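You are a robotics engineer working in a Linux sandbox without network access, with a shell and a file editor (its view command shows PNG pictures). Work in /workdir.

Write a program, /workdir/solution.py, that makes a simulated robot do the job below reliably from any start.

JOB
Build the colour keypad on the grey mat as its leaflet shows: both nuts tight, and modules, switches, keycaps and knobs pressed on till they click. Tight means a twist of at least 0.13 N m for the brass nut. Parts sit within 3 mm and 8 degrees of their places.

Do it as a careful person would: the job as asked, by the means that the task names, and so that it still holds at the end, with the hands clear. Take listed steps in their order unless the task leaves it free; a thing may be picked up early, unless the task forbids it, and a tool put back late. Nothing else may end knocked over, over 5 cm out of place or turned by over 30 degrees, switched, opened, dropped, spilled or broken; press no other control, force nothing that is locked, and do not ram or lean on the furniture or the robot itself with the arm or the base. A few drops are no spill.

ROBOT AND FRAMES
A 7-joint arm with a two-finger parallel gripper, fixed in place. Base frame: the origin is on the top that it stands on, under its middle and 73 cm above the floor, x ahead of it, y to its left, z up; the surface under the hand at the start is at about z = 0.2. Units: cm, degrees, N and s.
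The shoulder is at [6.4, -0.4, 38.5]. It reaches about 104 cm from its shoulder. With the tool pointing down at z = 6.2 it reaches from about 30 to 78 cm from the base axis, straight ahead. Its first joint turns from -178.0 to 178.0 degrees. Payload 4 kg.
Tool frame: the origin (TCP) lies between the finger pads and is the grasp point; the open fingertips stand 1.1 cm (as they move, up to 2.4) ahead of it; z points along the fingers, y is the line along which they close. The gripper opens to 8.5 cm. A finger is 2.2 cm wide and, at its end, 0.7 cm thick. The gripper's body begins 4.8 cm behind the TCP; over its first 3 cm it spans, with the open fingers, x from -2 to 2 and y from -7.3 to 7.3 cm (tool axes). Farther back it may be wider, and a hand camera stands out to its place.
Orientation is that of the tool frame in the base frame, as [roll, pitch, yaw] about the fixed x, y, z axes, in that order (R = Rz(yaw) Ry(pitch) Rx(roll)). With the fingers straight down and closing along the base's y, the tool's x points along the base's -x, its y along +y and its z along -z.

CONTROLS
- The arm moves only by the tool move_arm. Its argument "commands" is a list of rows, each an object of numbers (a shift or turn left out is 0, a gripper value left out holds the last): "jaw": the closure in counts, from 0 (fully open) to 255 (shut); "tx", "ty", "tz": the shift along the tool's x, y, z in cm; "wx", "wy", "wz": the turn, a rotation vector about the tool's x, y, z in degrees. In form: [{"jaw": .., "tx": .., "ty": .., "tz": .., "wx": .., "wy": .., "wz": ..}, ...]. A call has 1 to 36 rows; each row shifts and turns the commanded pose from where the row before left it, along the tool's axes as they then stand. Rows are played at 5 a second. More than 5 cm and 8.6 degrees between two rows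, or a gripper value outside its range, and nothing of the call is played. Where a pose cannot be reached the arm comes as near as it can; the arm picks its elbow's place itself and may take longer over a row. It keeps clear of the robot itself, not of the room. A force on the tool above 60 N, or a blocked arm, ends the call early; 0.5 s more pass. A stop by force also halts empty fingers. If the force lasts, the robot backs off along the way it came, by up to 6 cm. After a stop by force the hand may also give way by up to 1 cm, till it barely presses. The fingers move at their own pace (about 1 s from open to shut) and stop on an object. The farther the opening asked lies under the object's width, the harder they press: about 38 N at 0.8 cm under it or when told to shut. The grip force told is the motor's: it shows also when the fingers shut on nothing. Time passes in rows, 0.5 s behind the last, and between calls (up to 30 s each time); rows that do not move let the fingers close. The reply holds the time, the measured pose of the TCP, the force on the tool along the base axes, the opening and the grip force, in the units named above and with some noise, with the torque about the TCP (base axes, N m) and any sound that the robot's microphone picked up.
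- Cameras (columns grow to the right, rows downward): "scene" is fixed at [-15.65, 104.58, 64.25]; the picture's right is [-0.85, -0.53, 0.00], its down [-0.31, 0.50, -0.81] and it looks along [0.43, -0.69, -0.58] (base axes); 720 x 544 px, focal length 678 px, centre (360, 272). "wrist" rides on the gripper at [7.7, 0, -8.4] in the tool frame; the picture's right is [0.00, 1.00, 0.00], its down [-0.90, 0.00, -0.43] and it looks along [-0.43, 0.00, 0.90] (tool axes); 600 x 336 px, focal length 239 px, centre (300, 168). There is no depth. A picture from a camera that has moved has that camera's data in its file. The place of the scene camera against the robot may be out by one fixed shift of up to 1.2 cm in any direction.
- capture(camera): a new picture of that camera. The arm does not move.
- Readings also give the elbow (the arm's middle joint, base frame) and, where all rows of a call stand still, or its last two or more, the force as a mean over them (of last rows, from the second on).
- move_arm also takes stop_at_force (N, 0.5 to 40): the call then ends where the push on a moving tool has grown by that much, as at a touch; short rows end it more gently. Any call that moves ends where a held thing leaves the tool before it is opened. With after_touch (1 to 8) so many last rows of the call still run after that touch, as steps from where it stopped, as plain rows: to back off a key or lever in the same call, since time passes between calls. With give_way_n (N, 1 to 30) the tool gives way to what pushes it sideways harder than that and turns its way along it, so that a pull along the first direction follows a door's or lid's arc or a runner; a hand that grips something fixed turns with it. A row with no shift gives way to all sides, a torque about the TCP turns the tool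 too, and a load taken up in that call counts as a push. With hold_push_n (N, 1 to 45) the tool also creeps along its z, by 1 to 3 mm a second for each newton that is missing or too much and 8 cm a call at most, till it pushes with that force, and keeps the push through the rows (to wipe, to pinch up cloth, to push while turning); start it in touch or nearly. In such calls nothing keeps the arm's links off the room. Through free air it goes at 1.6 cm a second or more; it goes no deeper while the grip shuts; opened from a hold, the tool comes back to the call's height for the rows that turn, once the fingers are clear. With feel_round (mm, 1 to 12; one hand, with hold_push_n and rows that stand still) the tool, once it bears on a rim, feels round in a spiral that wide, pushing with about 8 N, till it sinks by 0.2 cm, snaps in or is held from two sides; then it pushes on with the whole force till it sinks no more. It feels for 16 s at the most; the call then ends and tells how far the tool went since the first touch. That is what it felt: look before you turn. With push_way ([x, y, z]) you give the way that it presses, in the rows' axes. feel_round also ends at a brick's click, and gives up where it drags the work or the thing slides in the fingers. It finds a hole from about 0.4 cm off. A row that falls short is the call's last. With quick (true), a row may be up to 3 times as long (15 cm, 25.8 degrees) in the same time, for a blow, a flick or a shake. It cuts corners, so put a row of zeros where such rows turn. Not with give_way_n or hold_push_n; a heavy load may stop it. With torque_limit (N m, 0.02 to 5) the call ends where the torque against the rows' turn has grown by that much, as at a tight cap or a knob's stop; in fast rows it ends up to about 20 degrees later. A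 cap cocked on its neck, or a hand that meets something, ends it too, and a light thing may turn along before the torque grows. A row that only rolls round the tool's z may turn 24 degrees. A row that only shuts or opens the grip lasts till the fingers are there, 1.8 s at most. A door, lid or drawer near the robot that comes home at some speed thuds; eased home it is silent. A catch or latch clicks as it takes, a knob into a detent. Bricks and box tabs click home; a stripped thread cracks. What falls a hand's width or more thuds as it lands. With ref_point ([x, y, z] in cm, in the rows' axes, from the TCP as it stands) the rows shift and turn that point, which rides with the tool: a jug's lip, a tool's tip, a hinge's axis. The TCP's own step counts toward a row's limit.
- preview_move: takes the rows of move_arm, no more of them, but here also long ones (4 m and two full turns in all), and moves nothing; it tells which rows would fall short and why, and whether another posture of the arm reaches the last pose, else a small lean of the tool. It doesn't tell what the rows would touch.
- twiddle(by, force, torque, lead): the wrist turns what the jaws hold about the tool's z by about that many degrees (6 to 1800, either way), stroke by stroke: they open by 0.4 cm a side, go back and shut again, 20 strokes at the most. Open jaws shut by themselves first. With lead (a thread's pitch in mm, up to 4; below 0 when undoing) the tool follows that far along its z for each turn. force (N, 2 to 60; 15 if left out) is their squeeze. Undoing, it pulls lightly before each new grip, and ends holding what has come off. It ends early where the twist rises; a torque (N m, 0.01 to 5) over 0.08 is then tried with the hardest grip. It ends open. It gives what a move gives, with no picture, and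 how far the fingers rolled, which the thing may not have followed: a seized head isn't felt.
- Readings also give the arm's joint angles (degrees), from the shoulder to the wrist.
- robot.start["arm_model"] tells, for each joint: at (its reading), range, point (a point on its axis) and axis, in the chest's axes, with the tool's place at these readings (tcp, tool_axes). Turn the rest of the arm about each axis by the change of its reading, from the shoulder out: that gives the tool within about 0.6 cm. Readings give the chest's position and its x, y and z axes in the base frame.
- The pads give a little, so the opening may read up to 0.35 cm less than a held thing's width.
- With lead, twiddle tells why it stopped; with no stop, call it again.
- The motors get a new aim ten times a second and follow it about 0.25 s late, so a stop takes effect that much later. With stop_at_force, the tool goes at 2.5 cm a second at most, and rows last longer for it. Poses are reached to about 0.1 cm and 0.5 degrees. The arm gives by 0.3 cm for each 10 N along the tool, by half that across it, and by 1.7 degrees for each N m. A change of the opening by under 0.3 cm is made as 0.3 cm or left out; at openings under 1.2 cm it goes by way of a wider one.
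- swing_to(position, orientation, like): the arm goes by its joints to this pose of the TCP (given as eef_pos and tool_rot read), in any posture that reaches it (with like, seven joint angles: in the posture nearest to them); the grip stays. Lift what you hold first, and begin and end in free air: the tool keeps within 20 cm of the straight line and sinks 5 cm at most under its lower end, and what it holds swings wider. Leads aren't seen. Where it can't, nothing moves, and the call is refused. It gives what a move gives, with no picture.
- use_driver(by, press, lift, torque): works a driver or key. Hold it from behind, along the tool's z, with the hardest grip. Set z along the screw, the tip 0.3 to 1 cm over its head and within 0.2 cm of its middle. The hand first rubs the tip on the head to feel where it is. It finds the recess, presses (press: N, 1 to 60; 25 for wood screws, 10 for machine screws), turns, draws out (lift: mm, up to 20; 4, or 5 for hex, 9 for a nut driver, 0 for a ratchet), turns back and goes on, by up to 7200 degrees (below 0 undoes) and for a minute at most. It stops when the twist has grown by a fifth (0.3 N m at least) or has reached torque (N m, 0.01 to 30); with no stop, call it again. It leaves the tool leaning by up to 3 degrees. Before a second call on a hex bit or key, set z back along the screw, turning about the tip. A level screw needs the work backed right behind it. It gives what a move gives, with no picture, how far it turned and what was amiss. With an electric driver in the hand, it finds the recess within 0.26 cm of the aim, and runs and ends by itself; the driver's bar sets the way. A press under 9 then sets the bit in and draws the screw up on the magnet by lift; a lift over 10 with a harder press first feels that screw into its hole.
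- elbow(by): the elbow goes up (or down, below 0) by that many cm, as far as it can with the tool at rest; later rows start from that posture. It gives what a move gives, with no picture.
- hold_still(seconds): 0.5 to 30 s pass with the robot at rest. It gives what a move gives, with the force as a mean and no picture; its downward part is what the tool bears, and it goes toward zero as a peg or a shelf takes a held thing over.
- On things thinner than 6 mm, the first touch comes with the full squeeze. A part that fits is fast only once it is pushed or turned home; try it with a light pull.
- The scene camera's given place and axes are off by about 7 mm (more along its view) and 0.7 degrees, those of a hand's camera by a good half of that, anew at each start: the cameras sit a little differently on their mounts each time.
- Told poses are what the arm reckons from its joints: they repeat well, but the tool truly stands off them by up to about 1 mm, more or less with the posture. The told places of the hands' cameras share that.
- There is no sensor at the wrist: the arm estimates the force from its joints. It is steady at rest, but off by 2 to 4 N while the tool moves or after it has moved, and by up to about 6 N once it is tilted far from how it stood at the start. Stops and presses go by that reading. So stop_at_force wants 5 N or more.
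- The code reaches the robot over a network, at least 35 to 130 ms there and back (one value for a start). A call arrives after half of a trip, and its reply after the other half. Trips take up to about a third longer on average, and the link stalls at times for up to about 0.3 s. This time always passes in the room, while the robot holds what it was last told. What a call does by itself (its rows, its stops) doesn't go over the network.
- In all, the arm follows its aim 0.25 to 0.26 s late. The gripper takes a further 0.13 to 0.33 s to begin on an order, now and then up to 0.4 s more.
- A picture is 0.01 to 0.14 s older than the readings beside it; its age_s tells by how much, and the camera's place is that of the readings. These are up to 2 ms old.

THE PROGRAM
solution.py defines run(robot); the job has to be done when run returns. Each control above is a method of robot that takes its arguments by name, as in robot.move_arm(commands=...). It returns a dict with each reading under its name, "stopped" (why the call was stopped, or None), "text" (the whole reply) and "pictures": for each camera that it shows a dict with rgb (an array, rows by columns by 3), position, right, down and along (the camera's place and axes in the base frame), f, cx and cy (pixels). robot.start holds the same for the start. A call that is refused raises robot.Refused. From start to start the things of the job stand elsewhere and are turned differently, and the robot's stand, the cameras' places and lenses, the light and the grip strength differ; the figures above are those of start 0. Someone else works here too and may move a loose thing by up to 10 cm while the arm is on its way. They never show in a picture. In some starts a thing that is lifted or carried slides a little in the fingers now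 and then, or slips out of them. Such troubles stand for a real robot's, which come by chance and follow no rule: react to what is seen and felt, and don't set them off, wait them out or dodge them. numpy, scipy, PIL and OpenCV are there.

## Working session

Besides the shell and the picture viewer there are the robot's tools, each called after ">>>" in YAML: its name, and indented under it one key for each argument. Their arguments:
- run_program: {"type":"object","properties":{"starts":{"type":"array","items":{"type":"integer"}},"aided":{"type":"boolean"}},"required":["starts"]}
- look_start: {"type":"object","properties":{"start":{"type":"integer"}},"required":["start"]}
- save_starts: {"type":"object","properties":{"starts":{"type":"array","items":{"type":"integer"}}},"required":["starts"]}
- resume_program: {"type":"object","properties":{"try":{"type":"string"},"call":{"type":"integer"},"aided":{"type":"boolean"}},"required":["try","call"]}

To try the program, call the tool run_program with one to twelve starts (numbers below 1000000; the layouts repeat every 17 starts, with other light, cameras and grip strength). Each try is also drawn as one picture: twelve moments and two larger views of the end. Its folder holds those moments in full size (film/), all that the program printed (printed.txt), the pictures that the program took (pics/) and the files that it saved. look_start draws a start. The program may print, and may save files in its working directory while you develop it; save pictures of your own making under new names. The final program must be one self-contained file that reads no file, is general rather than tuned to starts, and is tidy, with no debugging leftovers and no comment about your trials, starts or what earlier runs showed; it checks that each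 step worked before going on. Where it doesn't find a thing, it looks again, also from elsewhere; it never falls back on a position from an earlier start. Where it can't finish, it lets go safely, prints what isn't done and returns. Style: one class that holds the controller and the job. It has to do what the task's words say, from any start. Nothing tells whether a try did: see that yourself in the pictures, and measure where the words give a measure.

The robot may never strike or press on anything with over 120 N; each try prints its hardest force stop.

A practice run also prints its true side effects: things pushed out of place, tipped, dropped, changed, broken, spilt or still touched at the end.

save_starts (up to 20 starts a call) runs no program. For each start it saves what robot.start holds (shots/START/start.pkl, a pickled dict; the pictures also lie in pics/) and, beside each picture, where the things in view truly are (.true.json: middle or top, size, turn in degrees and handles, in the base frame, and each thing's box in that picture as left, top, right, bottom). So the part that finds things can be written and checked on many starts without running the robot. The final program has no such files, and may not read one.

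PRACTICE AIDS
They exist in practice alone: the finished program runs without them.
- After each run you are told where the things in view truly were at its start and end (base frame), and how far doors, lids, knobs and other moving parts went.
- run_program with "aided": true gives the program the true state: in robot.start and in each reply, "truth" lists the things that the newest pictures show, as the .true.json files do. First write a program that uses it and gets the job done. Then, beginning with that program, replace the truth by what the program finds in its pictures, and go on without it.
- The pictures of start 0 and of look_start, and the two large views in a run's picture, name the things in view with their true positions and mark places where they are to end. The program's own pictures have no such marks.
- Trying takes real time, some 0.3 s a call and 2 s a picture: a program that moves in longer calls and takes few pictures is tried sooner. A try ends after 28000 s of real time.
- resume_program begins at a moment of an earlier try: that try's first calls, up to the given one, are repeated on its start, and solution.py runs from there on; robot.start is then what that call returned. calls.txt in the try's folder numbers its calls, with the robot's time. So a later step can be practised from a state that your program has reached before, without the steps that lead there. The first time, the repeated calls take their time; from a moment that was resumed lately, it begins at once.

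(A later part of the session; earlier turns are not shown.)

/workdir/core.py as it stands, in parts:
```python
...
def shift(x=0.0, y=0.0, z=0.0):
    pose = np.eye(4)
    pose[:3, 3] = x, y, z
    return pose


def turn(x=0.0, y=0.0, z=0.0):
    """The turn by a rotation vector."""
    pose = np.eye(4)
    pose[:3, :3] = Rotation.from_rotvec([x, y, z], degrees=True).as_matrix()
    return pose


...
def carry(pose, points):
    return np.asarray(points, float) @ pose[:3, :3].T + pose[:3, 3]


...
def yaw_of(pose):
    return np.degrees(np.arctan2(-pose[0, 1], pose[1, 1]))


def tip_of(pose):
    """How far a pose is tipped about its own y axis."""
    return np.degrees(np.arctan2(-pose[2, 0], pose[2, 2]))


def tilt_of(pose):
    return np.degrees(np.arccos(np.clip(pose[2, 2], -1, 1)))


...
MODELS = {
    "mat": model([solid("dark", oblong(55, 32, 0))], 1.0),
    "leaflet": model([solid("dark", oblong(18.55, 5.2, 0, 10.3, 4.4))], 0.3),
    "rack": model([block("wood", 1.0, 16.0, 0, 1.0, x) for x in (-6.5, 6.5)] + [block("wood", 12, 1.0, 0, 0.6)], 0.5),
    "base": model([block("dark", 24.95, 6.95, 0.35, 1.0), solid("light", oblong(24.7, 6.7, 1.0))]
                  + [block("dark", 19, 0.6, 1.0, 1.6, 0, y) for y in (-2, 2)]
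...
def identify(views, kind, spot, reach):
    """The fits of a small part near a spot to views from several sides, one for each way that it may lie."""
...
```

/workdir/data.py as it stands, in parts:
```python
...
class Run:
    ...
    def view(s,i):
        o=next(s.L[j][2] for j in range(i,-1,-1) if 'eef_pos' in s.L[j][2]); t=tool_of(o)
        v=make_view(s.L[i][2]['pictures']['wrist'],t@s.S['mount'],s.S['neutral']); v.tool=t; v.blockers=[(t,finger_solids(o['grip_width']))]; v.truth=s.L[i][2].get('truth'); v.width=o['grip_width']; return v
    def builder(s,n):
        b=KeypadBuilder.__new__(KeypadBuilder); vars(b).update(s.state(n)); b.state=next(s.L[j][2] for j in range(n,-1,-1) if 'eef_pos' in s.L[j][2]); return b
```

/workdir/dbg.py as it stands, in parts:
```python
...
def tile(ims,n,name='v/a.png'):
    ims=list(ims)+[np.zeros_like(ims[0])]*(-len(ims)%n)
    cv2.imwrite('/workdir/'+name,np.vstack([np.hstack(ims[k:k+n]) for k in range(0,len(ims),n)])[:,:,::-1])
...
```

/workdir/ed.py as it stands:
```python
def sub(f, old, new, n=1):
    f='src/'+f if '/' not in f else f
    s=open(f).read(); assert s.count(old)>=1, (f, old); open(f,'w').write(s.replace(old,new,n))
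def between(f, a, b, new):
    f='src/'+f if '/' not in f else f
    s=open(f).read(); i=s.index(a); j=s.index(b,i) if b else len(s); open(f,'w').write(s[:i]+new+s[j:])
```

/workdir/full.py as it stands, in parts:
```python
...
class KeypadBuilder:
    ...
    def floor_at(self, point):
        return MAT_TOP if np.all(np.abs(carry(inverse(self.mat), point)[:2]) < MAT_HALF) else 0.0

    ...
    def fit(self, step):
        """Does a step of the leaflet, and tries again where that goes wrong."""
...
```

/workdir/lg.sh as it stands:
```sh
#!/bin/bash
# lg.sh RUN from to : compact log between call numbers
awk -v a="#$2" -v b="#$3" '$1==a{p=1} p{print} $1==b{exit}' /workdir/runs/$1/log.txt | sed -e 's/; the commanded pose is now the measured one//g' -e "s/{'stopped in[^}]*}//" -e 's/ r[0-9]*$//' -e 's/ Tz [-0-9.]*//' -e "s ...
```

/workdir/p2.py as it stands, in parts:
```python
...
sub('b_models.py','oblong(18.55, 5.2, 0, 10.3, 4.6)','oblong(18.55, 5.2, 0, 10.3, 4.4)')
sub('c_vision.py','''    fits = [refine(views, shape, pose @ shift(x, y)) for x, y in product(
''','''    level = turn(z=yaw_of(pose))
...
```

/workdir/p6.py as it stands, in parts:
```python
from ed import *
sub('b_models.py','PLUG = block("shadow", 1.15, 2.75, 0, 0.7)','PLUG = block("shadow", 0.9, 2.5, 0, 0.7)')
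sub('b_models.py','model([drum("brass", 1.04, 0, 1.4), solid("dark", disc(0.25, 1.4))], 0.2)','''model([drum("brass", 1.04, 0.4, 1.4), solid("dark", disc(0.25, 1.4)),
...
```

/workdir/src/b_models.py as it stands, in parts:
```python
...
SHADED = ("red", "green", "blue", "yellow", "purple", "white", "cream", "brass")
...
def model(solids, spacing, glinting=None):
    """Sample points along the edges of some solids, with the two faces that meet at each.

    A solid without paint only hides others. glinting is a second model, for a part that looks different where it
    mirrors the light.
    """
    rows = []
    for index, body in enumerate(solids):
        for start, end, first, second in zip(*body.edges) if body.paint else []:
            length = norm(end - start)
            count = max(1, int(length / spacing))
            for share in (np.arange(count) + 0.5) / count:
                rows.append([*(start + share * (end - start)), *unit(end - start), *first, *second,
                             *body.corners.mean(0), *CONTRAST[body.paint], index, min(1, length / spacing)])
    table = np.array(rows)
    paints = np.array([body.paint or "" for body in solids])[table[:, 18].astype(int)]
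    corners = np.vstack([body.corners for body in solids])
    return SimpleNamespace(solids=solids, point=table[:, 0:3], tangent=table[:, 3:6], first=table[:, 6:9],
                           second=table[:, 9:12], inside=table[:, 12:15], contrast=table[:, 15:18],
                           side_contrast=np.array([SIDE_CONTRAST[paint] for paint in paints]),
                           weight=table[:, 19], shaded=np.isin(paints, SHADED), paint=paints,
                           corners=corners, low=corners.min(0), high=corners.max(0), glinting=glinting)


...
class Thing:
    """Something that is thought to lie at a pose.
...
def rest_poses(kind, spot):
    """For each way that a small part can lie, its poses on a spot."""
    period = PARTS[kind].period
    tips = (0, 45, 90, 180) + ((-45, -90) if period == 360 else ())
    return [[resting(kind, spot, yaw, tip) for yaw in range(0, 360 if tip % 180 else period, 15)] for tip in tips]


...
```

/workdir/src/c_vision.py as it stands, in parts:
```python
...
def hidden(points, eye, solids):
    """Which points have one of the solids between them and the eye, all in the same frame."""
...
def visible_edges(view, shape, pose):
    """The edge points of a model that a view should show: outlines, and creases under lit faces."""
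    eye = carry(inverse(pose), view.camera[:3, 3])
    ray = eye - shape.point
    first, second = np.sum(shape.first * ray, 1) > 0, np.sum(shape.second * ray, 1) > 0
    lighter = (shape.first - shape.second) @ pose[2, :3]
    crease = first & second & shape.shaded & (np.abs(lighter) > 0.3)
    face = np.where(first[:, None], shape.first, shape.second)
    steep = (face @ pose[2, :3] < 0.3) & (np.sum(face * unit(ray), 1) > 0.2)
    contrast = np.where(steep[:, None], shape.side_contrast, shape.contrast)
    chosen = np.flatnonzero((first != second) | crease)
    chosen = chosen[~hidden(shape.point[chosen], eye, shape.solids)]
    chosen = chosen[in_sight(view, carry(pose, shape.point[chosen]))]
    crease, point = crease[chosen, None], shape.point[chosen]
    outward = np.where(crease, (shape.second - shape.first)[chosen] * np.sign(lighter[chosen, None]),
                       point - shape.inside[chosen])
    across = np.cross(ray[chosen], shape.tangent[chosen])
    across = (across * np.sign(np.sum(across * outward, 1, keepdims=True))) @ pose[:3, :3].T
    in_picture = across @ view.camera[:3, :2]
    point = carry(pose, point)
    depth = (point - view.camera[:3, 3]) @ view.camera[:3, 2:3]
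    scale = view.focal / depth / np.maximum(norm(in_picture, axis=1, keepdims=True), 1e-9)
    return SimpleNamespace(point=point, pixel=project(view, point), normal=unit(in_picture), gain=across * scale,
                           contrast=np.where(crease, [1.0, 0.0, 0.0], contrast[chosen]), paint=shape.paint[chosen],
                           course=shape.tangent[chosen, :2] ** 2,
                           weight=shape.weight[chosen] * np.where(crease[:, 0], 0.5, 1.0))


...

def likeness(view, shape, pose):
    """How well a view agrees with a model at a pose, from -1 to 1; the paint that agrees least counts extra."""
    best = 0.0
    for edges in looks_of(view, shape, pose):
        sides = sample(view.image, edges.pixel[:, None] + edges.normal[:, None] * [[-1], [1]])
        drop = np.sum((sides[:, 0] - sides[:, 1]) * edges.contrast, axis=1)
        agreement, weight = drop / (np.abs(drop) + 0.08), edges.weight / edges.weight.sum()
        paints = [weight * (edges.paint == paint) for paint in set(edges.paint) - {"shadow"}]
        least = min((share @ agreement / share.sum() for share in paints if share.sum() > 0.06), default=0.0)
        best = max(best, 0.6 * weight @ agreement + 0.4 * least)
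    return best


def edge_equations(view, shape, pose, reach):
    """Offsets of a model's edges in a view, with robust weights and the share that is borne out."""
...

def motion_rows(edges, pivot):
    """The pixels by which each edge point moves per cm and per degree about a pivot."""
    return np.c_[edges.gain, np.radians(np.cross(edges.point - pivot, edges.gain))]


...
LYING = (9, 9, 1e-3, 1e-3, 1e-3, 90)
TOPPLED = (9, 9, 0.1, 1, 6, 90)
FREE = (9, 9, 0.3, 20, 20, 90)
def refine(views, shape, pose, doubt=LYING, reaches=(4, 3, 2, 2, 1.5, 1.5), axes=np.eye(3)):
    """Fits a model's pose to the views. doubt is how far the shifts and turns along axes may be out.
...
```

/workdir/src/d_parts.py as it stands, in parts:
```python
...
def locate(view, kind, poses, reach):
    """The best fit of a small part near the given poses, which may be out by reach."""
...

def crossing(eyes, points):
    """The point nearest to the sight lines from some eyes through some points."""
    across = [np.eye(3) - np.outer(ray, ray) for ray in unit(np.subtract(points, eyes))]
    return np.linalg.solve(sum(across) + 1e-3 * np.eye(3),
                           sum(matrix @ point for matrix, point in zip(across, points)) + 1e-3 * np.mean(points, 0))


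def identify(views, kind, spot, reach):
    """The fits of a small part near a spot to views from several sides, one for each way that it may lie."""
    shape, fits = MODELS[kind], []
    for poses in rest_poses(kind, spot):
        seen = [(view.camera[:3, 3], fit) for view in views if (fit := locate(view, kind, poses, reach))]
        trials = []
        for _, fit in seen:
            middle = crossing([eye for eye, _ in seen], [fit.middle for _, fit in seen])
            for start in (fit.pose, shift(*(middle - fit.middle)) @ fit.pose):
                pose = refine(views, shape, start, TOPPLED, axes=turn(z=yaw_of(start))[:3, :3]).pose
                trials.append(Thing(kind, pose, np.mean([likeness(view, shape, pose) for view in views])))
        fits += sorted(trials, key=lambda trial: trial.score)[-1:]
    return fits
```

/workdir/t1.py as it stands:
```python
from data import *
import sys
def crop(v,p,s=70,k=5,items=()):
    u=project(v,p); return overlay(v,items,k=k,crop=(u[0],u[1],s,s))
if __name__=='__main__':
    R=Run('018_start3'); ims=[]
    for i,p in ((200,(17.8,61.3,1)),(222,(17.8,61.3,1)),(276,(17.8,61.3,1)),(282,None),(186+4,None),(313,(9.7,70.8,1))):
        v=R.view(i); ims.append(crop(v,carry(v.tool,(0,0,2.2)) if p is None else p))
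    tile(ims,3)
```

>>> run_program:
  starts: [0,5]
  aided: true

```text
start 0: the program ran to its end; ended at 802 s after 425 calls; force stops 0; side effects: none; picture: runs/023_start0/film.png
truly, at the start (base frame, cm): keypad base middle [22.8, 43.5, 1.9], turned -86.0 degrees; keypad board middle [32.1, 43.0, 2.4], turned -90.0 degrees; switch plate middle [41.4, 43.0, 1.4], turned -90.0 degrees; brass nut middle [33.7, 58.4, 0.9], turned -5.0 degrees; brass nut middle [15.2, 56.5, 0.9], turned -28.0 degrees; radio module middle [32.6, 71.2, 0.8], turned -76.0 degrees; screen module middle [18.3, 68.9, 0.9], turned -59.0 degrees; key switch middle [29.8, 66.0, 1.1], turned -73.0 degrees; key switch middle [23.8, 59.8, 1.1], turned 129.0 degrees; key switch middle [36.3, 63.1, 1.1], turned 24.0 degrees; key switch middle [28.8, 60.0, 1.1], turned 24.0 degrees; key switch middle [43.1, 65.5, 1.1], turned -143.0 degrees; key switch middle [25.7, 64.1, 1.1], turned 80.0 degrees; red keycap middle [40.2, 20.3, 0.8], turned 18.0 degrees; green keycap middle [36.8, 25.2, 0.8], turned -101.0 degrees; blue keycap middle [16.5, 20.0, 0.8], turned -89.0 degrees
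truly, at the end (base frame, cm): 
done 0 slips []

start 5: the program ran to its end; ended at 213 s after 100 calls; force stops 0; side effects: none; picture: runs/023_start5/film.png
truly, at the start (base frame, cm): keypad base middle [37.4, -22.8, 1.9], turned -175.0 degrees; keypad board middle [38.0, -32.1, 2.4], turned 180.0 degrees; switch plate middle [38.1, -41.9, 1.4], turned 178.0 degrees; brass nut middle [52.8, -28.7, 0.9], turned 97.0 degrees; brass nut middle [59.3, -40.8, 0.9], turned -60.0 degrees; radio module middle [53.9, -14.1, 0.8], turned -107.0 degrees; screen module middle [59.1, -21.2, 0.9], turned -24.0 degrees; key switch middle [59.1, -16.5, 1.1], turned 47.0 degrees; key switch middle [54.2, -33.9, 1.1], turned 90.0 degrees; key switch middle [65.2, -28.5, 1.1], turned -95.0 degrees; key switch middle [44.7, -15.5, 1.1], turned -89.0 degrees; key switch middle [61.9, -26.3, 1.1], turned 9.0 degrees; key switch middle [59.4, -32.7, 1.1], turned -12.0 degrees; red keycap middle [19.4, -37.8, 0.8], turned -81.0 degrees; green keycap middle [14.9, -44.2, 0.8], turned -11.0 degrees; blue keycap middle [17.8, -21.1, 0.8], turned -126.0 degrees
truly, at the end (base frame, cm): keypad base middle [37.4, -22.8, 1.9], turned -175.0 degrees; keypad board middle [38.0, -32.1, 2.4], turned 180.0 degrees; switch plate middle [38.1, -41.9, 1.4], turned 178.0 degrees; brass nut middle [62.1, -3.1, 0.7], turned 46.0 degrees; brass nut middle [59.3, -40.8, 0.9], turned -60.0 degrees; radio module middle [53.9, -14.1, 0.8], turned -107.0 degrees; screen module middle [59.1, -21.2, 0.9], turned -24.0 degrees; key switch middle [59.1, -16.5, 1.1], turned 47.0 degrees; key switch middle [54.2, -33.9, 1.1], turned 90.0 degrees; key switch middle [65.2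, -28.5, 1.1], turned -95.0 degrees; key switch middle [44.7, -15.5, 1.1], turned -89.0 degrees; key switch middle [61.9, -26.3, 1.1], turned 9.0 degrees; key switch middle [59.4, -32.7, 1.1], turned -12.0 degrees; red keycap middle [19.4, -37.8, 0.8], turned -81.0 degrees; green keycap middle [14.9, -44.2, 0.8], turned -11.0 degrees; blue keycap middle [17.8, -21.1, 0.8], turned -126.0 degrees
done 0 slips []
```

```bash
cd /workdir; grep -h "^>" runs/023_start0/log.txt runs/023_start5/log.txt | grep -v "preview\|grasp\|set down" | cut -c1-200
cat > t5.py <<'EOF'
from t1 import *
import re
def sets():
  out=[]
  for run in ('023_start0','023_start5'):
    R=Run(run)
    for l in open(f'runs/{run}/log.txt'):
        m=re.match(r'> VIEWS (\d+) (\d+) (\w+) (\w+) \[([^\]]*)\]',l)
        if m:
            p=np.array(m[5].split(),float); V=[R.view(i) for i in range(int(m[1])+1,int(m[2])+1) if R.L[i][0]=='capture']
            p[2]=R.builder(int(m[2])).floor_at(p)
            out.append((m[3],m[4],p,V))
  return out
if __name__=='__main__':
  ims=[]
  for label,kind,p,V in sets():
    t0=time.time(); F=identify(V,kind,p,2.0); b=max(F,key=lambda f:f.score)
    print(kind,label,len(V),' '.join(f'{tip_of(f.pose):.0f}:{f.score:.2f}{"*" if f is b else ""}' for f in F),'| z',round(carry(b.pose,MODELS[kind].corners)[:,2].min()-p[2],2),f'{time.time()-t0:.0f}s')
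    ims+=[crop(v,b.middle,60,3,[(kind,b.pose)]) for v in V]
  tile(ims,9)
EOF
python t5.py
```

```text
> VIEWS 29 35 start radio [32.6 71.2  0.8] [([32.6, 71.2, 0.8], -76.0, 35, [-0.3, 1.9])]
> VIEWS 45 56 0 nut [11.17 45.    0.7 ] [([11.2, 44.9, 0.7], 7.0, 0, [0.0, 1.4]), ([15.2, 56.5, 0.9], -28.0, 0, [0.2, 1.6])]
> VIEWS 68 80 90 nut [11.17 45.    1.05] [([11.0, 45.0, 1.0], 30.0, 90, [-0.3, 2.3]), ([15.2, 56.5, 0.9], -28.0, 0, [0.2, 1.6])]
> TROUBLE the nut slipped out of the fingers
> VIEWS 99 108 0 screen [11.17 45.    0.65] [([11.1, 44.9, 0.7], -100.0, 0, [0.0, 1.3])]
> VIEWS 122 130 90 screen [ 3.17 45.01  0.95] [([3.1, 45.0, 1.0], -50.0, 90, [0.0, 1.9])]
> VIEWS 142 150 180 screen [ 9.17 55.01  0.65] [([9.1, 55.0, 1.1], 90.0, 180, [0.5, 1.8])]
> VIEWS 162 174 0 switch [ 3.17 45.01  0.82] [([41.4, 43.0, 1.4], -90.0, 0, [1.2, 1.5])]
> VIEWS 186 198 90 switch [ 3.17 45.01  0.77] [([41.4, 43.0, 1.4], -90.0, 0, [1.2, 1.5])]
> VIEWS 210 219 180 switch [ 3.17 55.01  0.82] [([41.4, 43.0, 1.4], -90.0, 0, [1.2, 1.5])]
> VIEWS 232 244 0 green [ 3.17 45.01  0.6 ] [([36.8, 25.2, 0.8], -101.0, 0, [0.2, 1.4])]
> VIEWS 256 268 90 green [ 3.17 45.01  0.89] [([36.8, 25.2, 0.8], -101.0, 0, [0.2, 1.4])]
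> VIEWS 280 289 180 green [ 5.18 61.01  0.6 ] [([36.8, 25.2, 0.8], -101.0, 0, [0.2, 1.4])]
> VIEWS 301 313 0 knob [ 3.17 45.01  0.81] []
> VIEWS 327 336 90 knob [ 3.17 45.01  0.89] []
> VIEWS 348 357 180 knob [ 3.17 49.01  0.81] []
> VIEWS 370 379 0 white [ 9.17 47.01  0.6 ] []
> VIEWS 393 402 90 white [ 9.17 47.01  0.89] []
> VIEWS 416 425 180 white [11.18 63.    0.6 ] []
> VIEWS 29 35 start radio [ 53.9 -14.1   0.8] [([53.9, -14.1, 0.8], -107.0, 50, [-0.4, 1.9])]
> VIEWS 45 54 0 nut [51.98 -3.1   0.7 ] [([52.0, -3.1, 0.7], 135.0, 0, [0.0, 1.4]), ([59.3, -40.8, 0.9], -60.0, 0, [0.2, 1.6])]
> VIEWS 68 77 90 nut [51.98 -3.1   1.05] [([52.0, -3.1, 1.0], 120.0, 90, [-0.5, 2.5]), ([59.3, -40.8, 0.9], -60.0, 0, [0.2, 1.6])]
> VIEWS 91 100 180 nut [61.98 -3.11  0.7 ] [([62.1, -3.1, 0.7], 46.0, 180, [0.0, 1.4]), ([59.3, -40.8, 0.9], -60.0, 0, [0.2, 1.6])]
radio start 3 -22:0.46 48:0.27 83:0.23 179:0.27 -35:0.56* -86:0.34 | z 0.09 6s
nut 0 3 1:0.66* 41:0.38 90:0.32 -179:0.44 | z 0.01 1s
nut 90 3 4:0.24 46:0.35 89:0.52* 173:0.26 | z 0.01 1s
screen 0 3 -1:0.75* 32:0.58 92:0.37 172:0.61 | z 0.02 3s
screen 90 3 1:0.51 40:0.52* 89:0.52 -166:0.48 | z 0.21 3s
screen 180 3 11:0.64 36:0.55 94:0.40 179:0.74* | z 0.1 3s
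switch 0 3 1:0.51* 40:0.29 86:0.15 177:0.34 | z 0.04 1s
switch 90 3 6:0.10 57:0.24 88:0.54* -178:0.10 | z 0.05 1s
switch 180 3 -1:0.04 42:0.04 87:0.13 178:0.14* | z -0.01 1s
green 0 3 0:0.59 32:0.54 81:0.46 -180:0.62* | z -0.38 1s
green 90 3 6:0.22 63:0.46 87:0.61* 179:0.23 | z -0.04 1s
green 180 3 0:0.60 42:0.55 82:0.49 180:0.73* | z -0.0 1s
knob 0 3 -0:0.89* 36:0.49 89:0.28 -180:0.81 | z 0.02 1s
knob 90 3 8:0.28 55:0.20 89:0.81* -173:0.56 | z 0.03 1s
knob 180 3 0:0.43 45:0.13 91:0.34 180:0.87* | z 0.02 1s
white 0 3 1:0.49* 48:0.26 88:0.32 -179:0.45 | z -0.03 1s
white 90 3 4:0.15 46:0.08 88:0.23* -173:0.13 | z -0.21 1s
white 180 3 -2:0.24 46:0.19 89:0.25 -180:0.30* | z 0.0 1s
radio start 3 -17:0.33 46:0.25 89:0.17 173:0.21 -47:0.44* -92:0.22 | z -0.01 6s
nut 0 3 2:0.67* 49:0.30 91:0.36 -179:0.46 | z -0.02 1s
nut 90 3 -5:0.12 49:0.30 88:0.48* -179:0.23 | z -0.03 1s
nut 180 3 3:0.64* 40:0.57 87:0.36 -179:0.48 | z -0.23 1s
```

View /workdir/v/a.png

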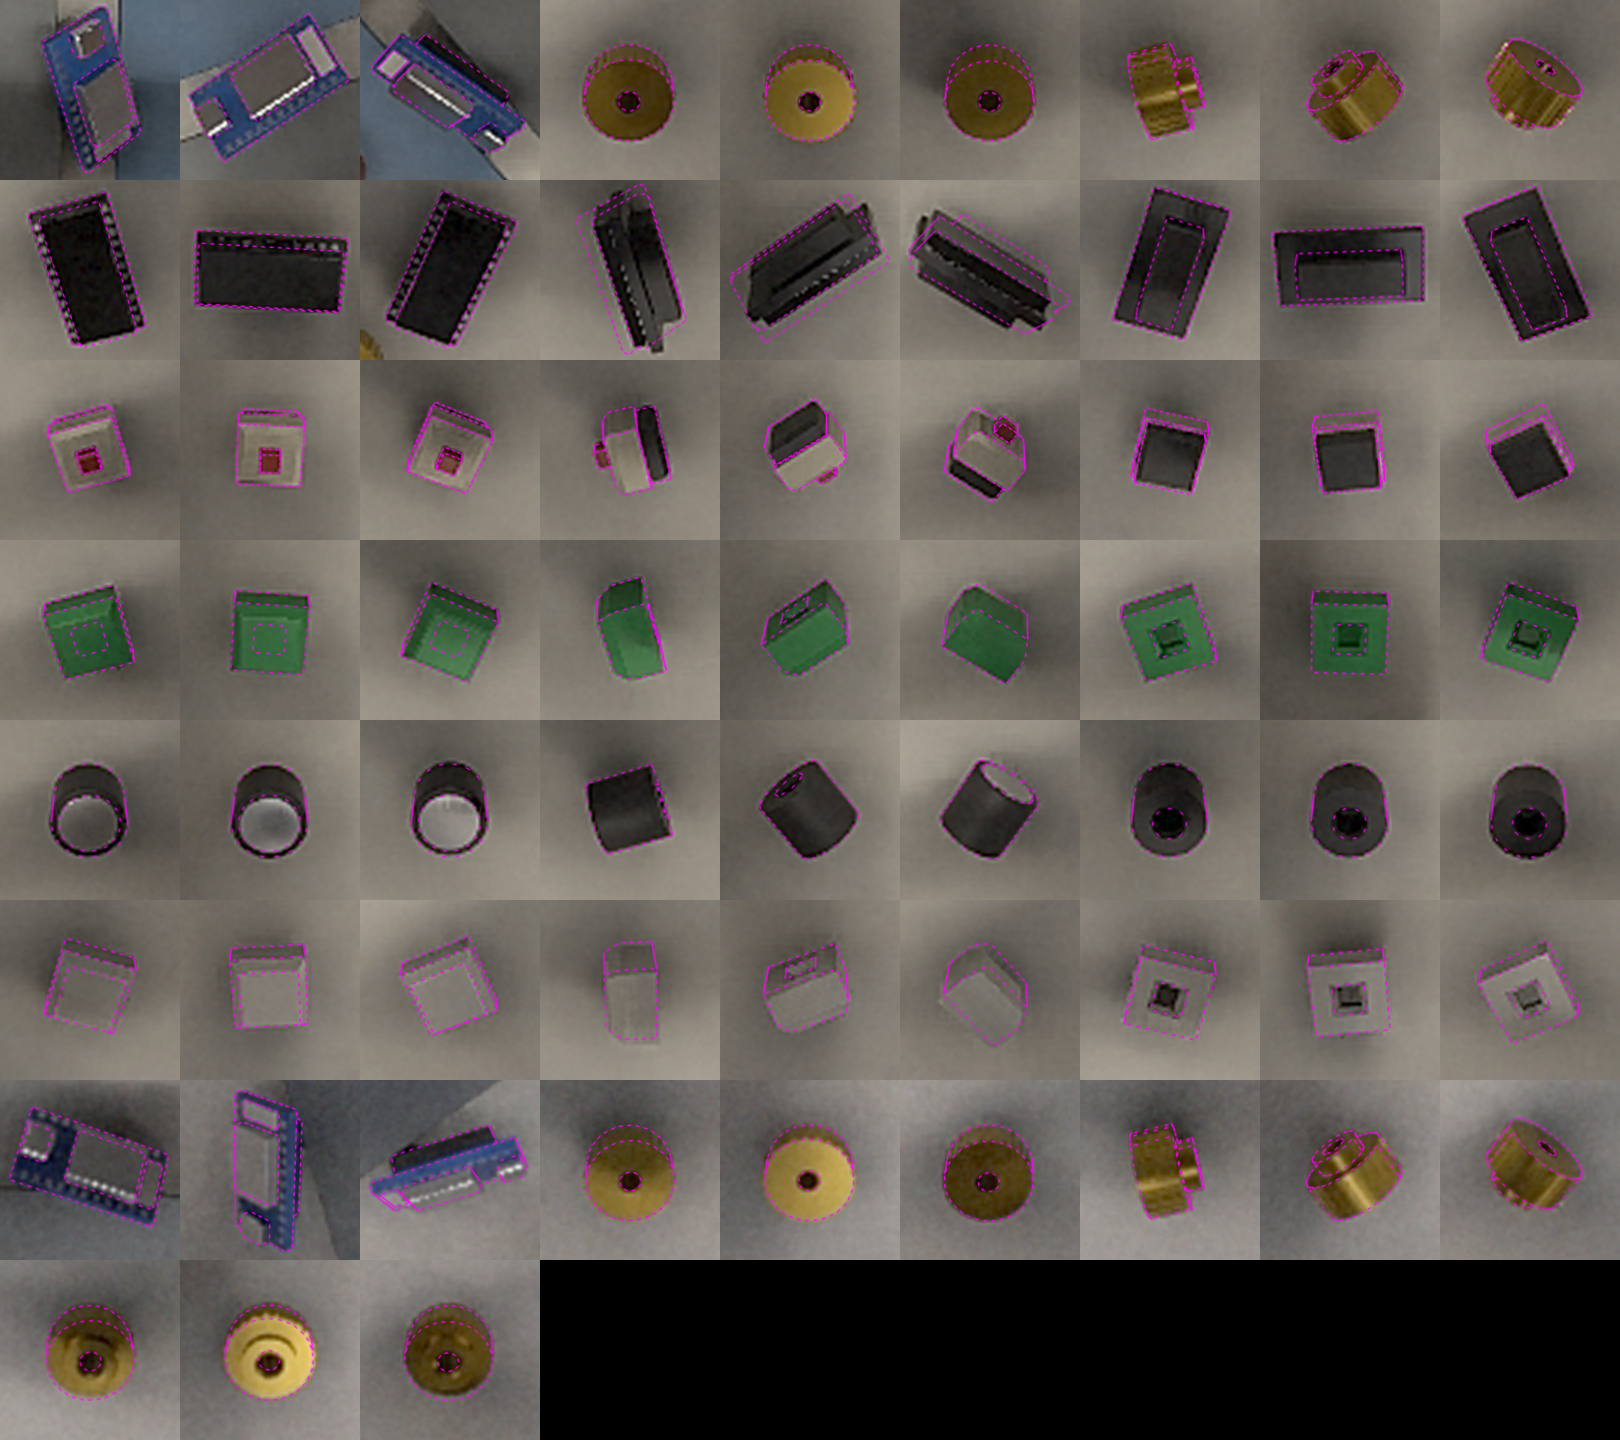

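```bash
cd /workdir && cat > e1.py <<'EOF'
from ed import *
between('d_parts.py','def crossing(',None,'''def identify(views, kind, spot, reach):
    """The fits of a small part near a spot to views from several sides, one for each way that it may lie."""
    shape, fits = MODELS[kind], []
    for poses in rest_poses(kind, spot):
        trials = []
        for pose in [fit.pose for view in views if (fit := locate(view, kind, poses, reach))]:
            if tilt_of(pose) % 180 > 1:
                pose = refine(views, shape, pose, TOPPLED, axes=turn(z=yaw_of(pose))[:3, :3]).pose
                pose = shift(z=spot[2] - carry(pose, shape.corners)[:, 2].min()) @ pose
            pose = refine(views, shape, pose).pose
            trials.append(Thing(kind, pose, np.mean([likeness(view, shape, pose, STRICT) for view in views])))
        fits += sorted(trials, key=lambda trial: trial.score)[-1:]
    return fits
''')
sub('d_parts.py','if tilt_of(pose) % 180 > 1:','if 1 < tilt_of(pose) < 179:')
sub('c_vision.py','def likeness(view, shape, pose):','def likeness(view, shape, pose, strictness=0.4):')
sub('c_vision.py','0.6 * weight @ agreement + 0.4 * least','(1 - strictness) * weight @ agreement + strictness * least')
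sub('c_vision.py','TOPPLED = (9, 9, 0.1, 1, 6, 90)','TOPPLED = (9, 9, 0.05, 1e-3, 6, 90)\nSTRICT=0.0')
EOF
python e1.py && ./build.sh && python t5.py
```

```text
radio start 3 -0:0.28 49:0.28 84:0.29 180:0.24 -35:0.56* -86:0.36 | z 0.0 6s
nut 0 3 0:0.69* 41:0.56 94:0.43 -180:0.36 | z 0.0 1s
nut 90 3 -0:0.34 49:0.49 89:0.58* -180:0.23 | z 0.0 1s
screen 0 3 -0:0.76* 34:0.61 93:0.35 180:0.46 | z 0.0 2s
screen 90 3 0:0.51 40:0.50 89:0.55* -180:0.48 | z 0.0 2s
screen 180 3 0:0.60 38:0.54 92:0.35 180:0.64* | z 0.0 2s
switch 0 3 0:0.50* 40:0.29 95:0.19 180:0.03 | z 0.0 1s
switch 90 3 0:0.11 58:0.24 87:0.61* -180:0.07 | z 0.0 1s
switch 180 3 0:0.05 42:0.06 88:0.20 180:0.29* | z -0.0 1s
green 0 3 -0:0.59* 45:0.47 88:0.42 -180:0.47 | z -0.0 1s
green 90 3 0:0.14 63:0.44 87:0.57* -180:0.25 | z -0.0 1s
green 180 3 0:0.32 43:0.54 89:0.46 180:0.72* | z -0.0 1s
knob 0 3 -0:0.89* 39:0.49 94:0.35 -180:0.76 | z 0.0 0s
knob 90 3 0:0.37 56:0.38 88:0.79* -180:0.44 | z 0.0 0s
knob 180 3 0:0.63 51:0.30 92:0.38 180:0.86* | z 0.0 1s
white 0 3 0:0.48* 49:0.20 88:0.15 180:0.23 | z -0.0 1s
white 90 3 0:0.14* 46:0.06 91:0.13 -180:0.07 | z 0.0 1s
white 180 3 -0:0.24 46:0.19 91:0.17 -180:0.35* | z 0.0 1s
radio start 3 -0:0.21 46:0.29 89:0.20 -180:0.21 -47:0.48* -91:0.21 | z 0.0 5s
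nut 0 3 0:0.68* 47:0.55 92:0.45 180:0.37 | z 0.0 1s
nut 90 3 0:0.28 49:0.46 88:0.55* -180:0.23 | z -0.0 1s
nut 180 3 0:0.59* 40:0.53 92:0.38 -180:0.50 | z -0.0 1s
```

```bash
cd /workdir && cat > e1.py <<'EOF'
from ed import *
sub('c_vision.py','def likeness(view, shape, pose, strictness=0.4):','def likeness(view, shape, pose):')
sub('c_vision.py','(1 - strictness) * weight @ agreement + strictness * least','0.6 * weight @ agreement + 0.4 * least')
sub('c_vision.py','\nSTRICT=0.0','')
sub('d_parts.py','np.mean([likeness(view, shape, pose, STRICT) for view in views])','np.mean([borne_out(view, shape, pose) for view in views])')
sub('c_vision.py','def motion_rows(','''def borne_out(view, shape, pose):
    """The share of a model's edges that a view shows sharply in their places."""
    edges = edge_equations(view, shape, pose, 3)
    return edges.borne.sum() / edges.weight.sum() if edges else 0.0


def motion_rows(''')
EOF
python e1.py && ./build.sh && python t5.py
```

```text
radio start 3 -0:0.37 49:0.36 84:0.36 180:0.36 -35:0.58* -86:0.40 | z 0.0 6s
nut 0 3 0:0.78* 41:0.54 90:0.40 -180:0.30 | z -0.0 1s
nut 90 3 -0:0.34 49:0.48 89:0.68* -180:0.26 | z 0.0 1s
screen 0 3 -0:0.73* 34:0.55 91:0.34 180:0.44 | z 0.0 3s
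screen 90 3 0:0.41 40:0.40 89:0.64* -180:0.42 | z 0.0 3s
screen 180 3 0:0.51 38:0.57 89:0.35 180:0.65* | z 0.0 3s
switch 0 3 0:0.71* 37:0.43 88:0.32 180:0.38 | z 0.0 1s
switch 90 3 0:0.23 58:0.30 87:0.64* -180:0.19 | z 0.0 1s
switch 180 3 0:0.12 42:0.13 88:0.28 180:0.51* | z -0.0 1s
green 0 3 0:0.68* 45:0.41 86:0.41 180:0.37 | z -0.0 1s
green 90 3 0:0.18 63:0.38 87:0.60* -180:0.22 | z -0.0 1s
green 180 3 0:0.41 31:0.50 84:0.41 180:0.77* | z -0.0 1s
knob 0 3 -0:0.88* 40:0.44 89:0.38 -180:0.76 | z 0.0 1s
knob 90 3 0:0.38 56:0.44 88:0.84* 180:0.35 | z 0.0 1s
knob 180 3 0:0.71 45:0.34 91:0.37 180:0.87* | z 0.0 1s
white 0 3 0:0.69* 47:0.35 94:0.33 180:0.33 | z -0.0 1s
white 90 3 0:0.22 46:0.22 89:0.43* -180:0.20 | z 0.0 1s
white 180 3 -0:0.33 46:0.32 92:0.27 -180:0.51* | z 0.0 1s
radio start 3 -0:0.26 45:0.37 92:0.26 180:0.28 -47:0.48* -91:0.31 | z 0.0 6s
nut 0 3 0:0.72* 46:0.48 91:0.41 180:0.29 | z 0.0 1s
nut 90 3 0:0.29 49:0.39 88:0.60* 180:0.25 | z -0.0 1s
nut 180 3 0:0.46 44:0.41 92:0.35 -180:0.51* | z -0.0 1s
```

```bash
cd /workdir && cat > e1.py <<'EOF'
from ed import *
sub('c_vision.py','''    chosen = np.flatnonzero((first != second) | crease)
''','''    on_its_like = shape.shaded & hidden(shape.point, shape.point - ray, shape.alike)
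    chosen = np.flatnonzero((first != second) & ~on_its_like | crease)
''')
sub('b_models.py','''    corners = np.vstack([body.corners for body in solids])
    return SimpleNamespace(solids=solids, point''','''    corners = np.vstack([body.corners for body in solids])
    alike = [body for body in solids if body.paint in SHADED and sum(other.paint == body.paint for other in solids) > 1]
    return SimpleNamespace(solids=solids, alike=alike, point''')
EOF
python e1.py && ./build.sh && python t5.py | grep nut
```

```text
nut 0 3 0:0.78* 41:0.56 87:0.41 180:0.38 | z -0.0 1s
nut 90 3 -0:0.34 50:0.48 90:0.72* 180:0.26 | z 0.0 1s
nut 0 3 0:0.72* 47:0.47 92:0.39 180:0.34 | z 0.0 1s
nut 90 3 0:0.29 52:0.40 88:0.64* -180:0.24 | z -0.0 1s
nut 180 3 0:0.46 44:0.39 94:0.36 -180:0.61* | z -0.0 1s
```

```bash
cd /workdir && python - <<'EOF'
import re,glob,numpy as np,collections
np.set_printoptions(precision=2,suppress=True,linewidth=200)
D=collections.defaultdict(list)
for f in sorted(glob.glob('runs/01[89]_*/log.txt')):
    for l in open(f):
        m=re.match(r'> in hand (\w+) ([\d.]+) \[([^\]]*)\] \[([^\]]*)\]',l)
        if m: D[m[1]].append([float(m[2]),*map(float,m[3].split()),*map(float,m[4].split())])
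for k,v in D.items():
    v=np.array(v); print(k,len(v),'med',np.median(v,0),'sd',v.std(0),'maxdev',np.abs(v-np.median(v,0)).max(0)[[1,3,5]])
EOF
grep -h "> touch\|> pressed" runs/019_*/log.txt | awk '{print $2,$3,($2=="touch"?"":$4)}' | sort | uniq -c | sort -k2,2 -k3,3 | awk '{printf "%s:%s%s(%s) ",$2,$3,$4,$1}'; echo; ./lg.sh 021_start7 203 216 200
```

```text
board 7 med [ 0.72 -0.02  0.01  0.09  0.02  0.24 -0.12] sd [0.04 0.02 0.04 0.03 0.06 0.14 0.14] maxdev [0.03 0.05 0.29]
plate 6 med [ 0.83 -0.01 -0.01  0.06 -0.17  0.07 -0.12] sd [0.05 0.02 0.02 0.02 0.12 0.17 0.17] maxdev [0.03 0.04 0.27]
nut 12 med [ 0.46  0.02  0.    0.02  0.01 -1.56  0.  ] sd [0.07 0.1  0.   0.02 0.04 2.88 0.01] maxdev [0.17 0.02 3.92]
radio 6 med [ 0.52 -0.05  0.02 -0.11  0.13 -4.15  0.08] sd [0.06 0.02 0.   0.03 0.07 0.9  0.07] maxdev [0.04 0.05 1.4 ]
screen 6 med [ 0.29 -0.22 -0.01  0.12 -0.01 -3.56 -0.07] sd [0.22 0.06 0.01 0.09 0.09 1.27 0.08] maxdev [0.15 0.2  3.12]
switch 35 med [ 0.47 -0.09  0.   -0.01  0.01 -1.77  0.01] sd [0.06 0.04 0.01 0.01 0.1  0.75 0.03] maxdev [0.17 0.03 2.25]
red 4 med [ 0.41 -0.1   0.    0.06  0.   -1.39  0.01] sd [0.1  0.03 0.   0.02 0.01 0.42 0.01] maxdev [0.08 0.03 0.68]
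green 4 med [ 0.36  0.03  0.    0.06 -0.01  1.04 -0.01] sd [0.03 0.03 0.   0.02 0.03 0.54 0.01] maxdev [0.04 0.03 1.13]
blue 4 med [ 0.32 -0.01  0.    0.07  0.01 -0.03 -0.02] sd [0.07 0.03 0.   0.01 0.01 0.88 0.01] maxdev [0.07 0.03 1.89]
yellow 4 med [ 0.47 -0.07  0.    0.04 -0.02 -0.22  0.01] sd [0.04 0.04 0.   0.01 0.02 0.37 0.01] maxdev [0.07 0.01 0.52]
white 4 med [ 0.36 -0.05  0.   -0.02  0.01 -0.14  0.  ] sd [0.01 0.09 0.   0.01 0.03 0.19 0.02] maxdev [0.2  0.02 0.32]
purple 4 med [ 0.26 -0.05  0.    0.06 -0.01 -1.35 -0.01] sd [0.09 0.02 0.   0.01 0.01 0.1  0.01] maxdev [0.04 0.03 0.16]
knob 8 med [ 0.8  -0.06  0.    0.01  0.01 -1.36  0.  ] sd [0.05 0.02 0.   0.01 0.09 0.61 0.  ] maxdev [0.04 0.02 1.17]
pressed:False0.32(1) pressed:False0.34(1) pressed:True-0.10(1) pressed:True-0.11(1) pressed:True-0.13(1) pressed:True-0.22(1) pressed:True-0.37(1) pressed:True-0.69(1) pressed:True0.05(1) pressed:True-0.08(2) pressed:True-0.09(2) pressed:True0.11(2) pressed:True-0.07(3) pressed:True0.04(3) pressed:True-0.06(4) pressed:True0.01(4) pressed:True0.02(5) pressed:True-0.00(6) pressed:True-0.01(6) pressed:True-0.03(6) pressed:True-0.05(6) pressed:True-0.02(7) pressed:True-0.04(8) touch:0.06(1) touch:0.08(4) touch:0.09(6) touch:0.10(5) touch:0.11(4) touch:0.12(10) touch:0.13(9) touch:0.14(9) touch:0.15(2) touch:0.16(3) touch:0.17(1) touch:0.24(1) touch:0.33(1) touch:0.38(1) touch:0.45(1) touch:0.49(2) touch:0.50(1) touch:0.57(1) touch:0.61(4) touch:0.62(1) touch:0.63(1) touch:0.65(1) touch:0.66(3) touch:0.67(1) touch:0.69(2) touch:0.77(1) touch:0.92(2) touch:0.95(1) touch:0.96(1) touch:1.11(1) 
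#203 move6 {'s': np.float64(8.35)} [30.92, 23.71, 2.99] [179.9, 35.2, 39.9] F [-1.3, 0.7, 1.0] w 1.56 24.7  {'stops so far': '1, the hardest at 69 N'} j [44, 65, 4, 88, -5, 62, 2] t406.5
#204 move1  [30.94, 23.72, 2.99] [179.9, 35.2, 39.9] F [-1.2, 0.9, 0.9] w 2.28 0.2  {'stops so far': '1, the hardest at 69 N'} j [44, 65, 4, 88, -5, 62, 2] t407.5
#205 move3  [32.71, 25.18, 6.27] [179.9, 35.2, 39.9] F [-0.2, 1.6, -0.2] w 2.28 0.0  {'stops so far': '1, the hardest at 69 N'} j [44, 62, 4, 84, -4, 68, 1] t408.7
#206 move10  [38.95, 25.64, 8.68] [180.0, 0.1, 56.2] F [-0.8, -0.2, 1.0] w 3.15 0.0  {'stops so far': '1, the hardest at 69 N'} j [37, 44, -1, 112, 2, 23, 16] t411.3
#207 capture 
> grasp red (38.99,25.64,0.20 y56.9 t0.0) 0.80 0.80 0 0 0.95
#208 move1  [38.97, 25.62, 5.02] [-180.0, 0.2, 56.7] F [-1.6, 0.2, -0.2] w 3.15 0.0  {'stops so far': '1, the hardest at 69 N'} j [37, 50, -1, 112, 3, 18, 17] t412.9
#209 move6 {'s': 9.0} [38.94, 25.57, 2.8] [-180.0, 0.2, 56.7] F [0.6, 4.1, 1.2] w 3.15 0.0  {'stops so far': '1, the hardest at 69 N'} j [37, 53, -1, 112, 3, 16, 16] t414.7
#210 move1  [38.94, 25.57, 2.8] [-180.0, 0.2, 56.7] F [0.7, 4.0, 1.1] w 0.0 20.6  {'stops so far': '1, the hardest at 69 N'} j [37, 53, -1, 112, 3, 16, 16] t416.1
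#211 move1  [38.94, 25.57, 2.79] [-180.0, 0.2, 56.7] F [0.7, 3.9, 1.1] w 3.19 0.0  {'stops so far': '1, the hardest at 69 N'} j [37, 53, -1, 112, 3, 16, 16] t417.5
#212 move2  [38.89, 25.6, 8.67] [180.0, -0.1, 56.2] F [0.5, 2.7, 0.7] w 3.19 0.1  {'stops so far': '1, the hardest at 69 N'} j [37, 44, -1, 113, 3, 23, 16] t418.5
> TROUBLE no first pick
#213 move3  [38.97, 25.63, 8.65] [-180.0, 0.0, 56.7] F [0.6, 1.7, 1.2] w 3.19 0.0  {'stops so far': '1, the hardest at 69 N'} j [37, 44, -2, 112, 3, 23, 16] t419.7
#214 capture 
> TROUBLE no first pick
#215 move7  [25.42, 24.54, 8.66] [-180.0, -0.1, 54.1] F [1.1, 1.6, 0.5] w 3.19 0.1  {'stops so far': '1, the hardest at 69 N'} j [52, 40, 0, 132, -2, 8, 5] t422.3
#216 capture 
```

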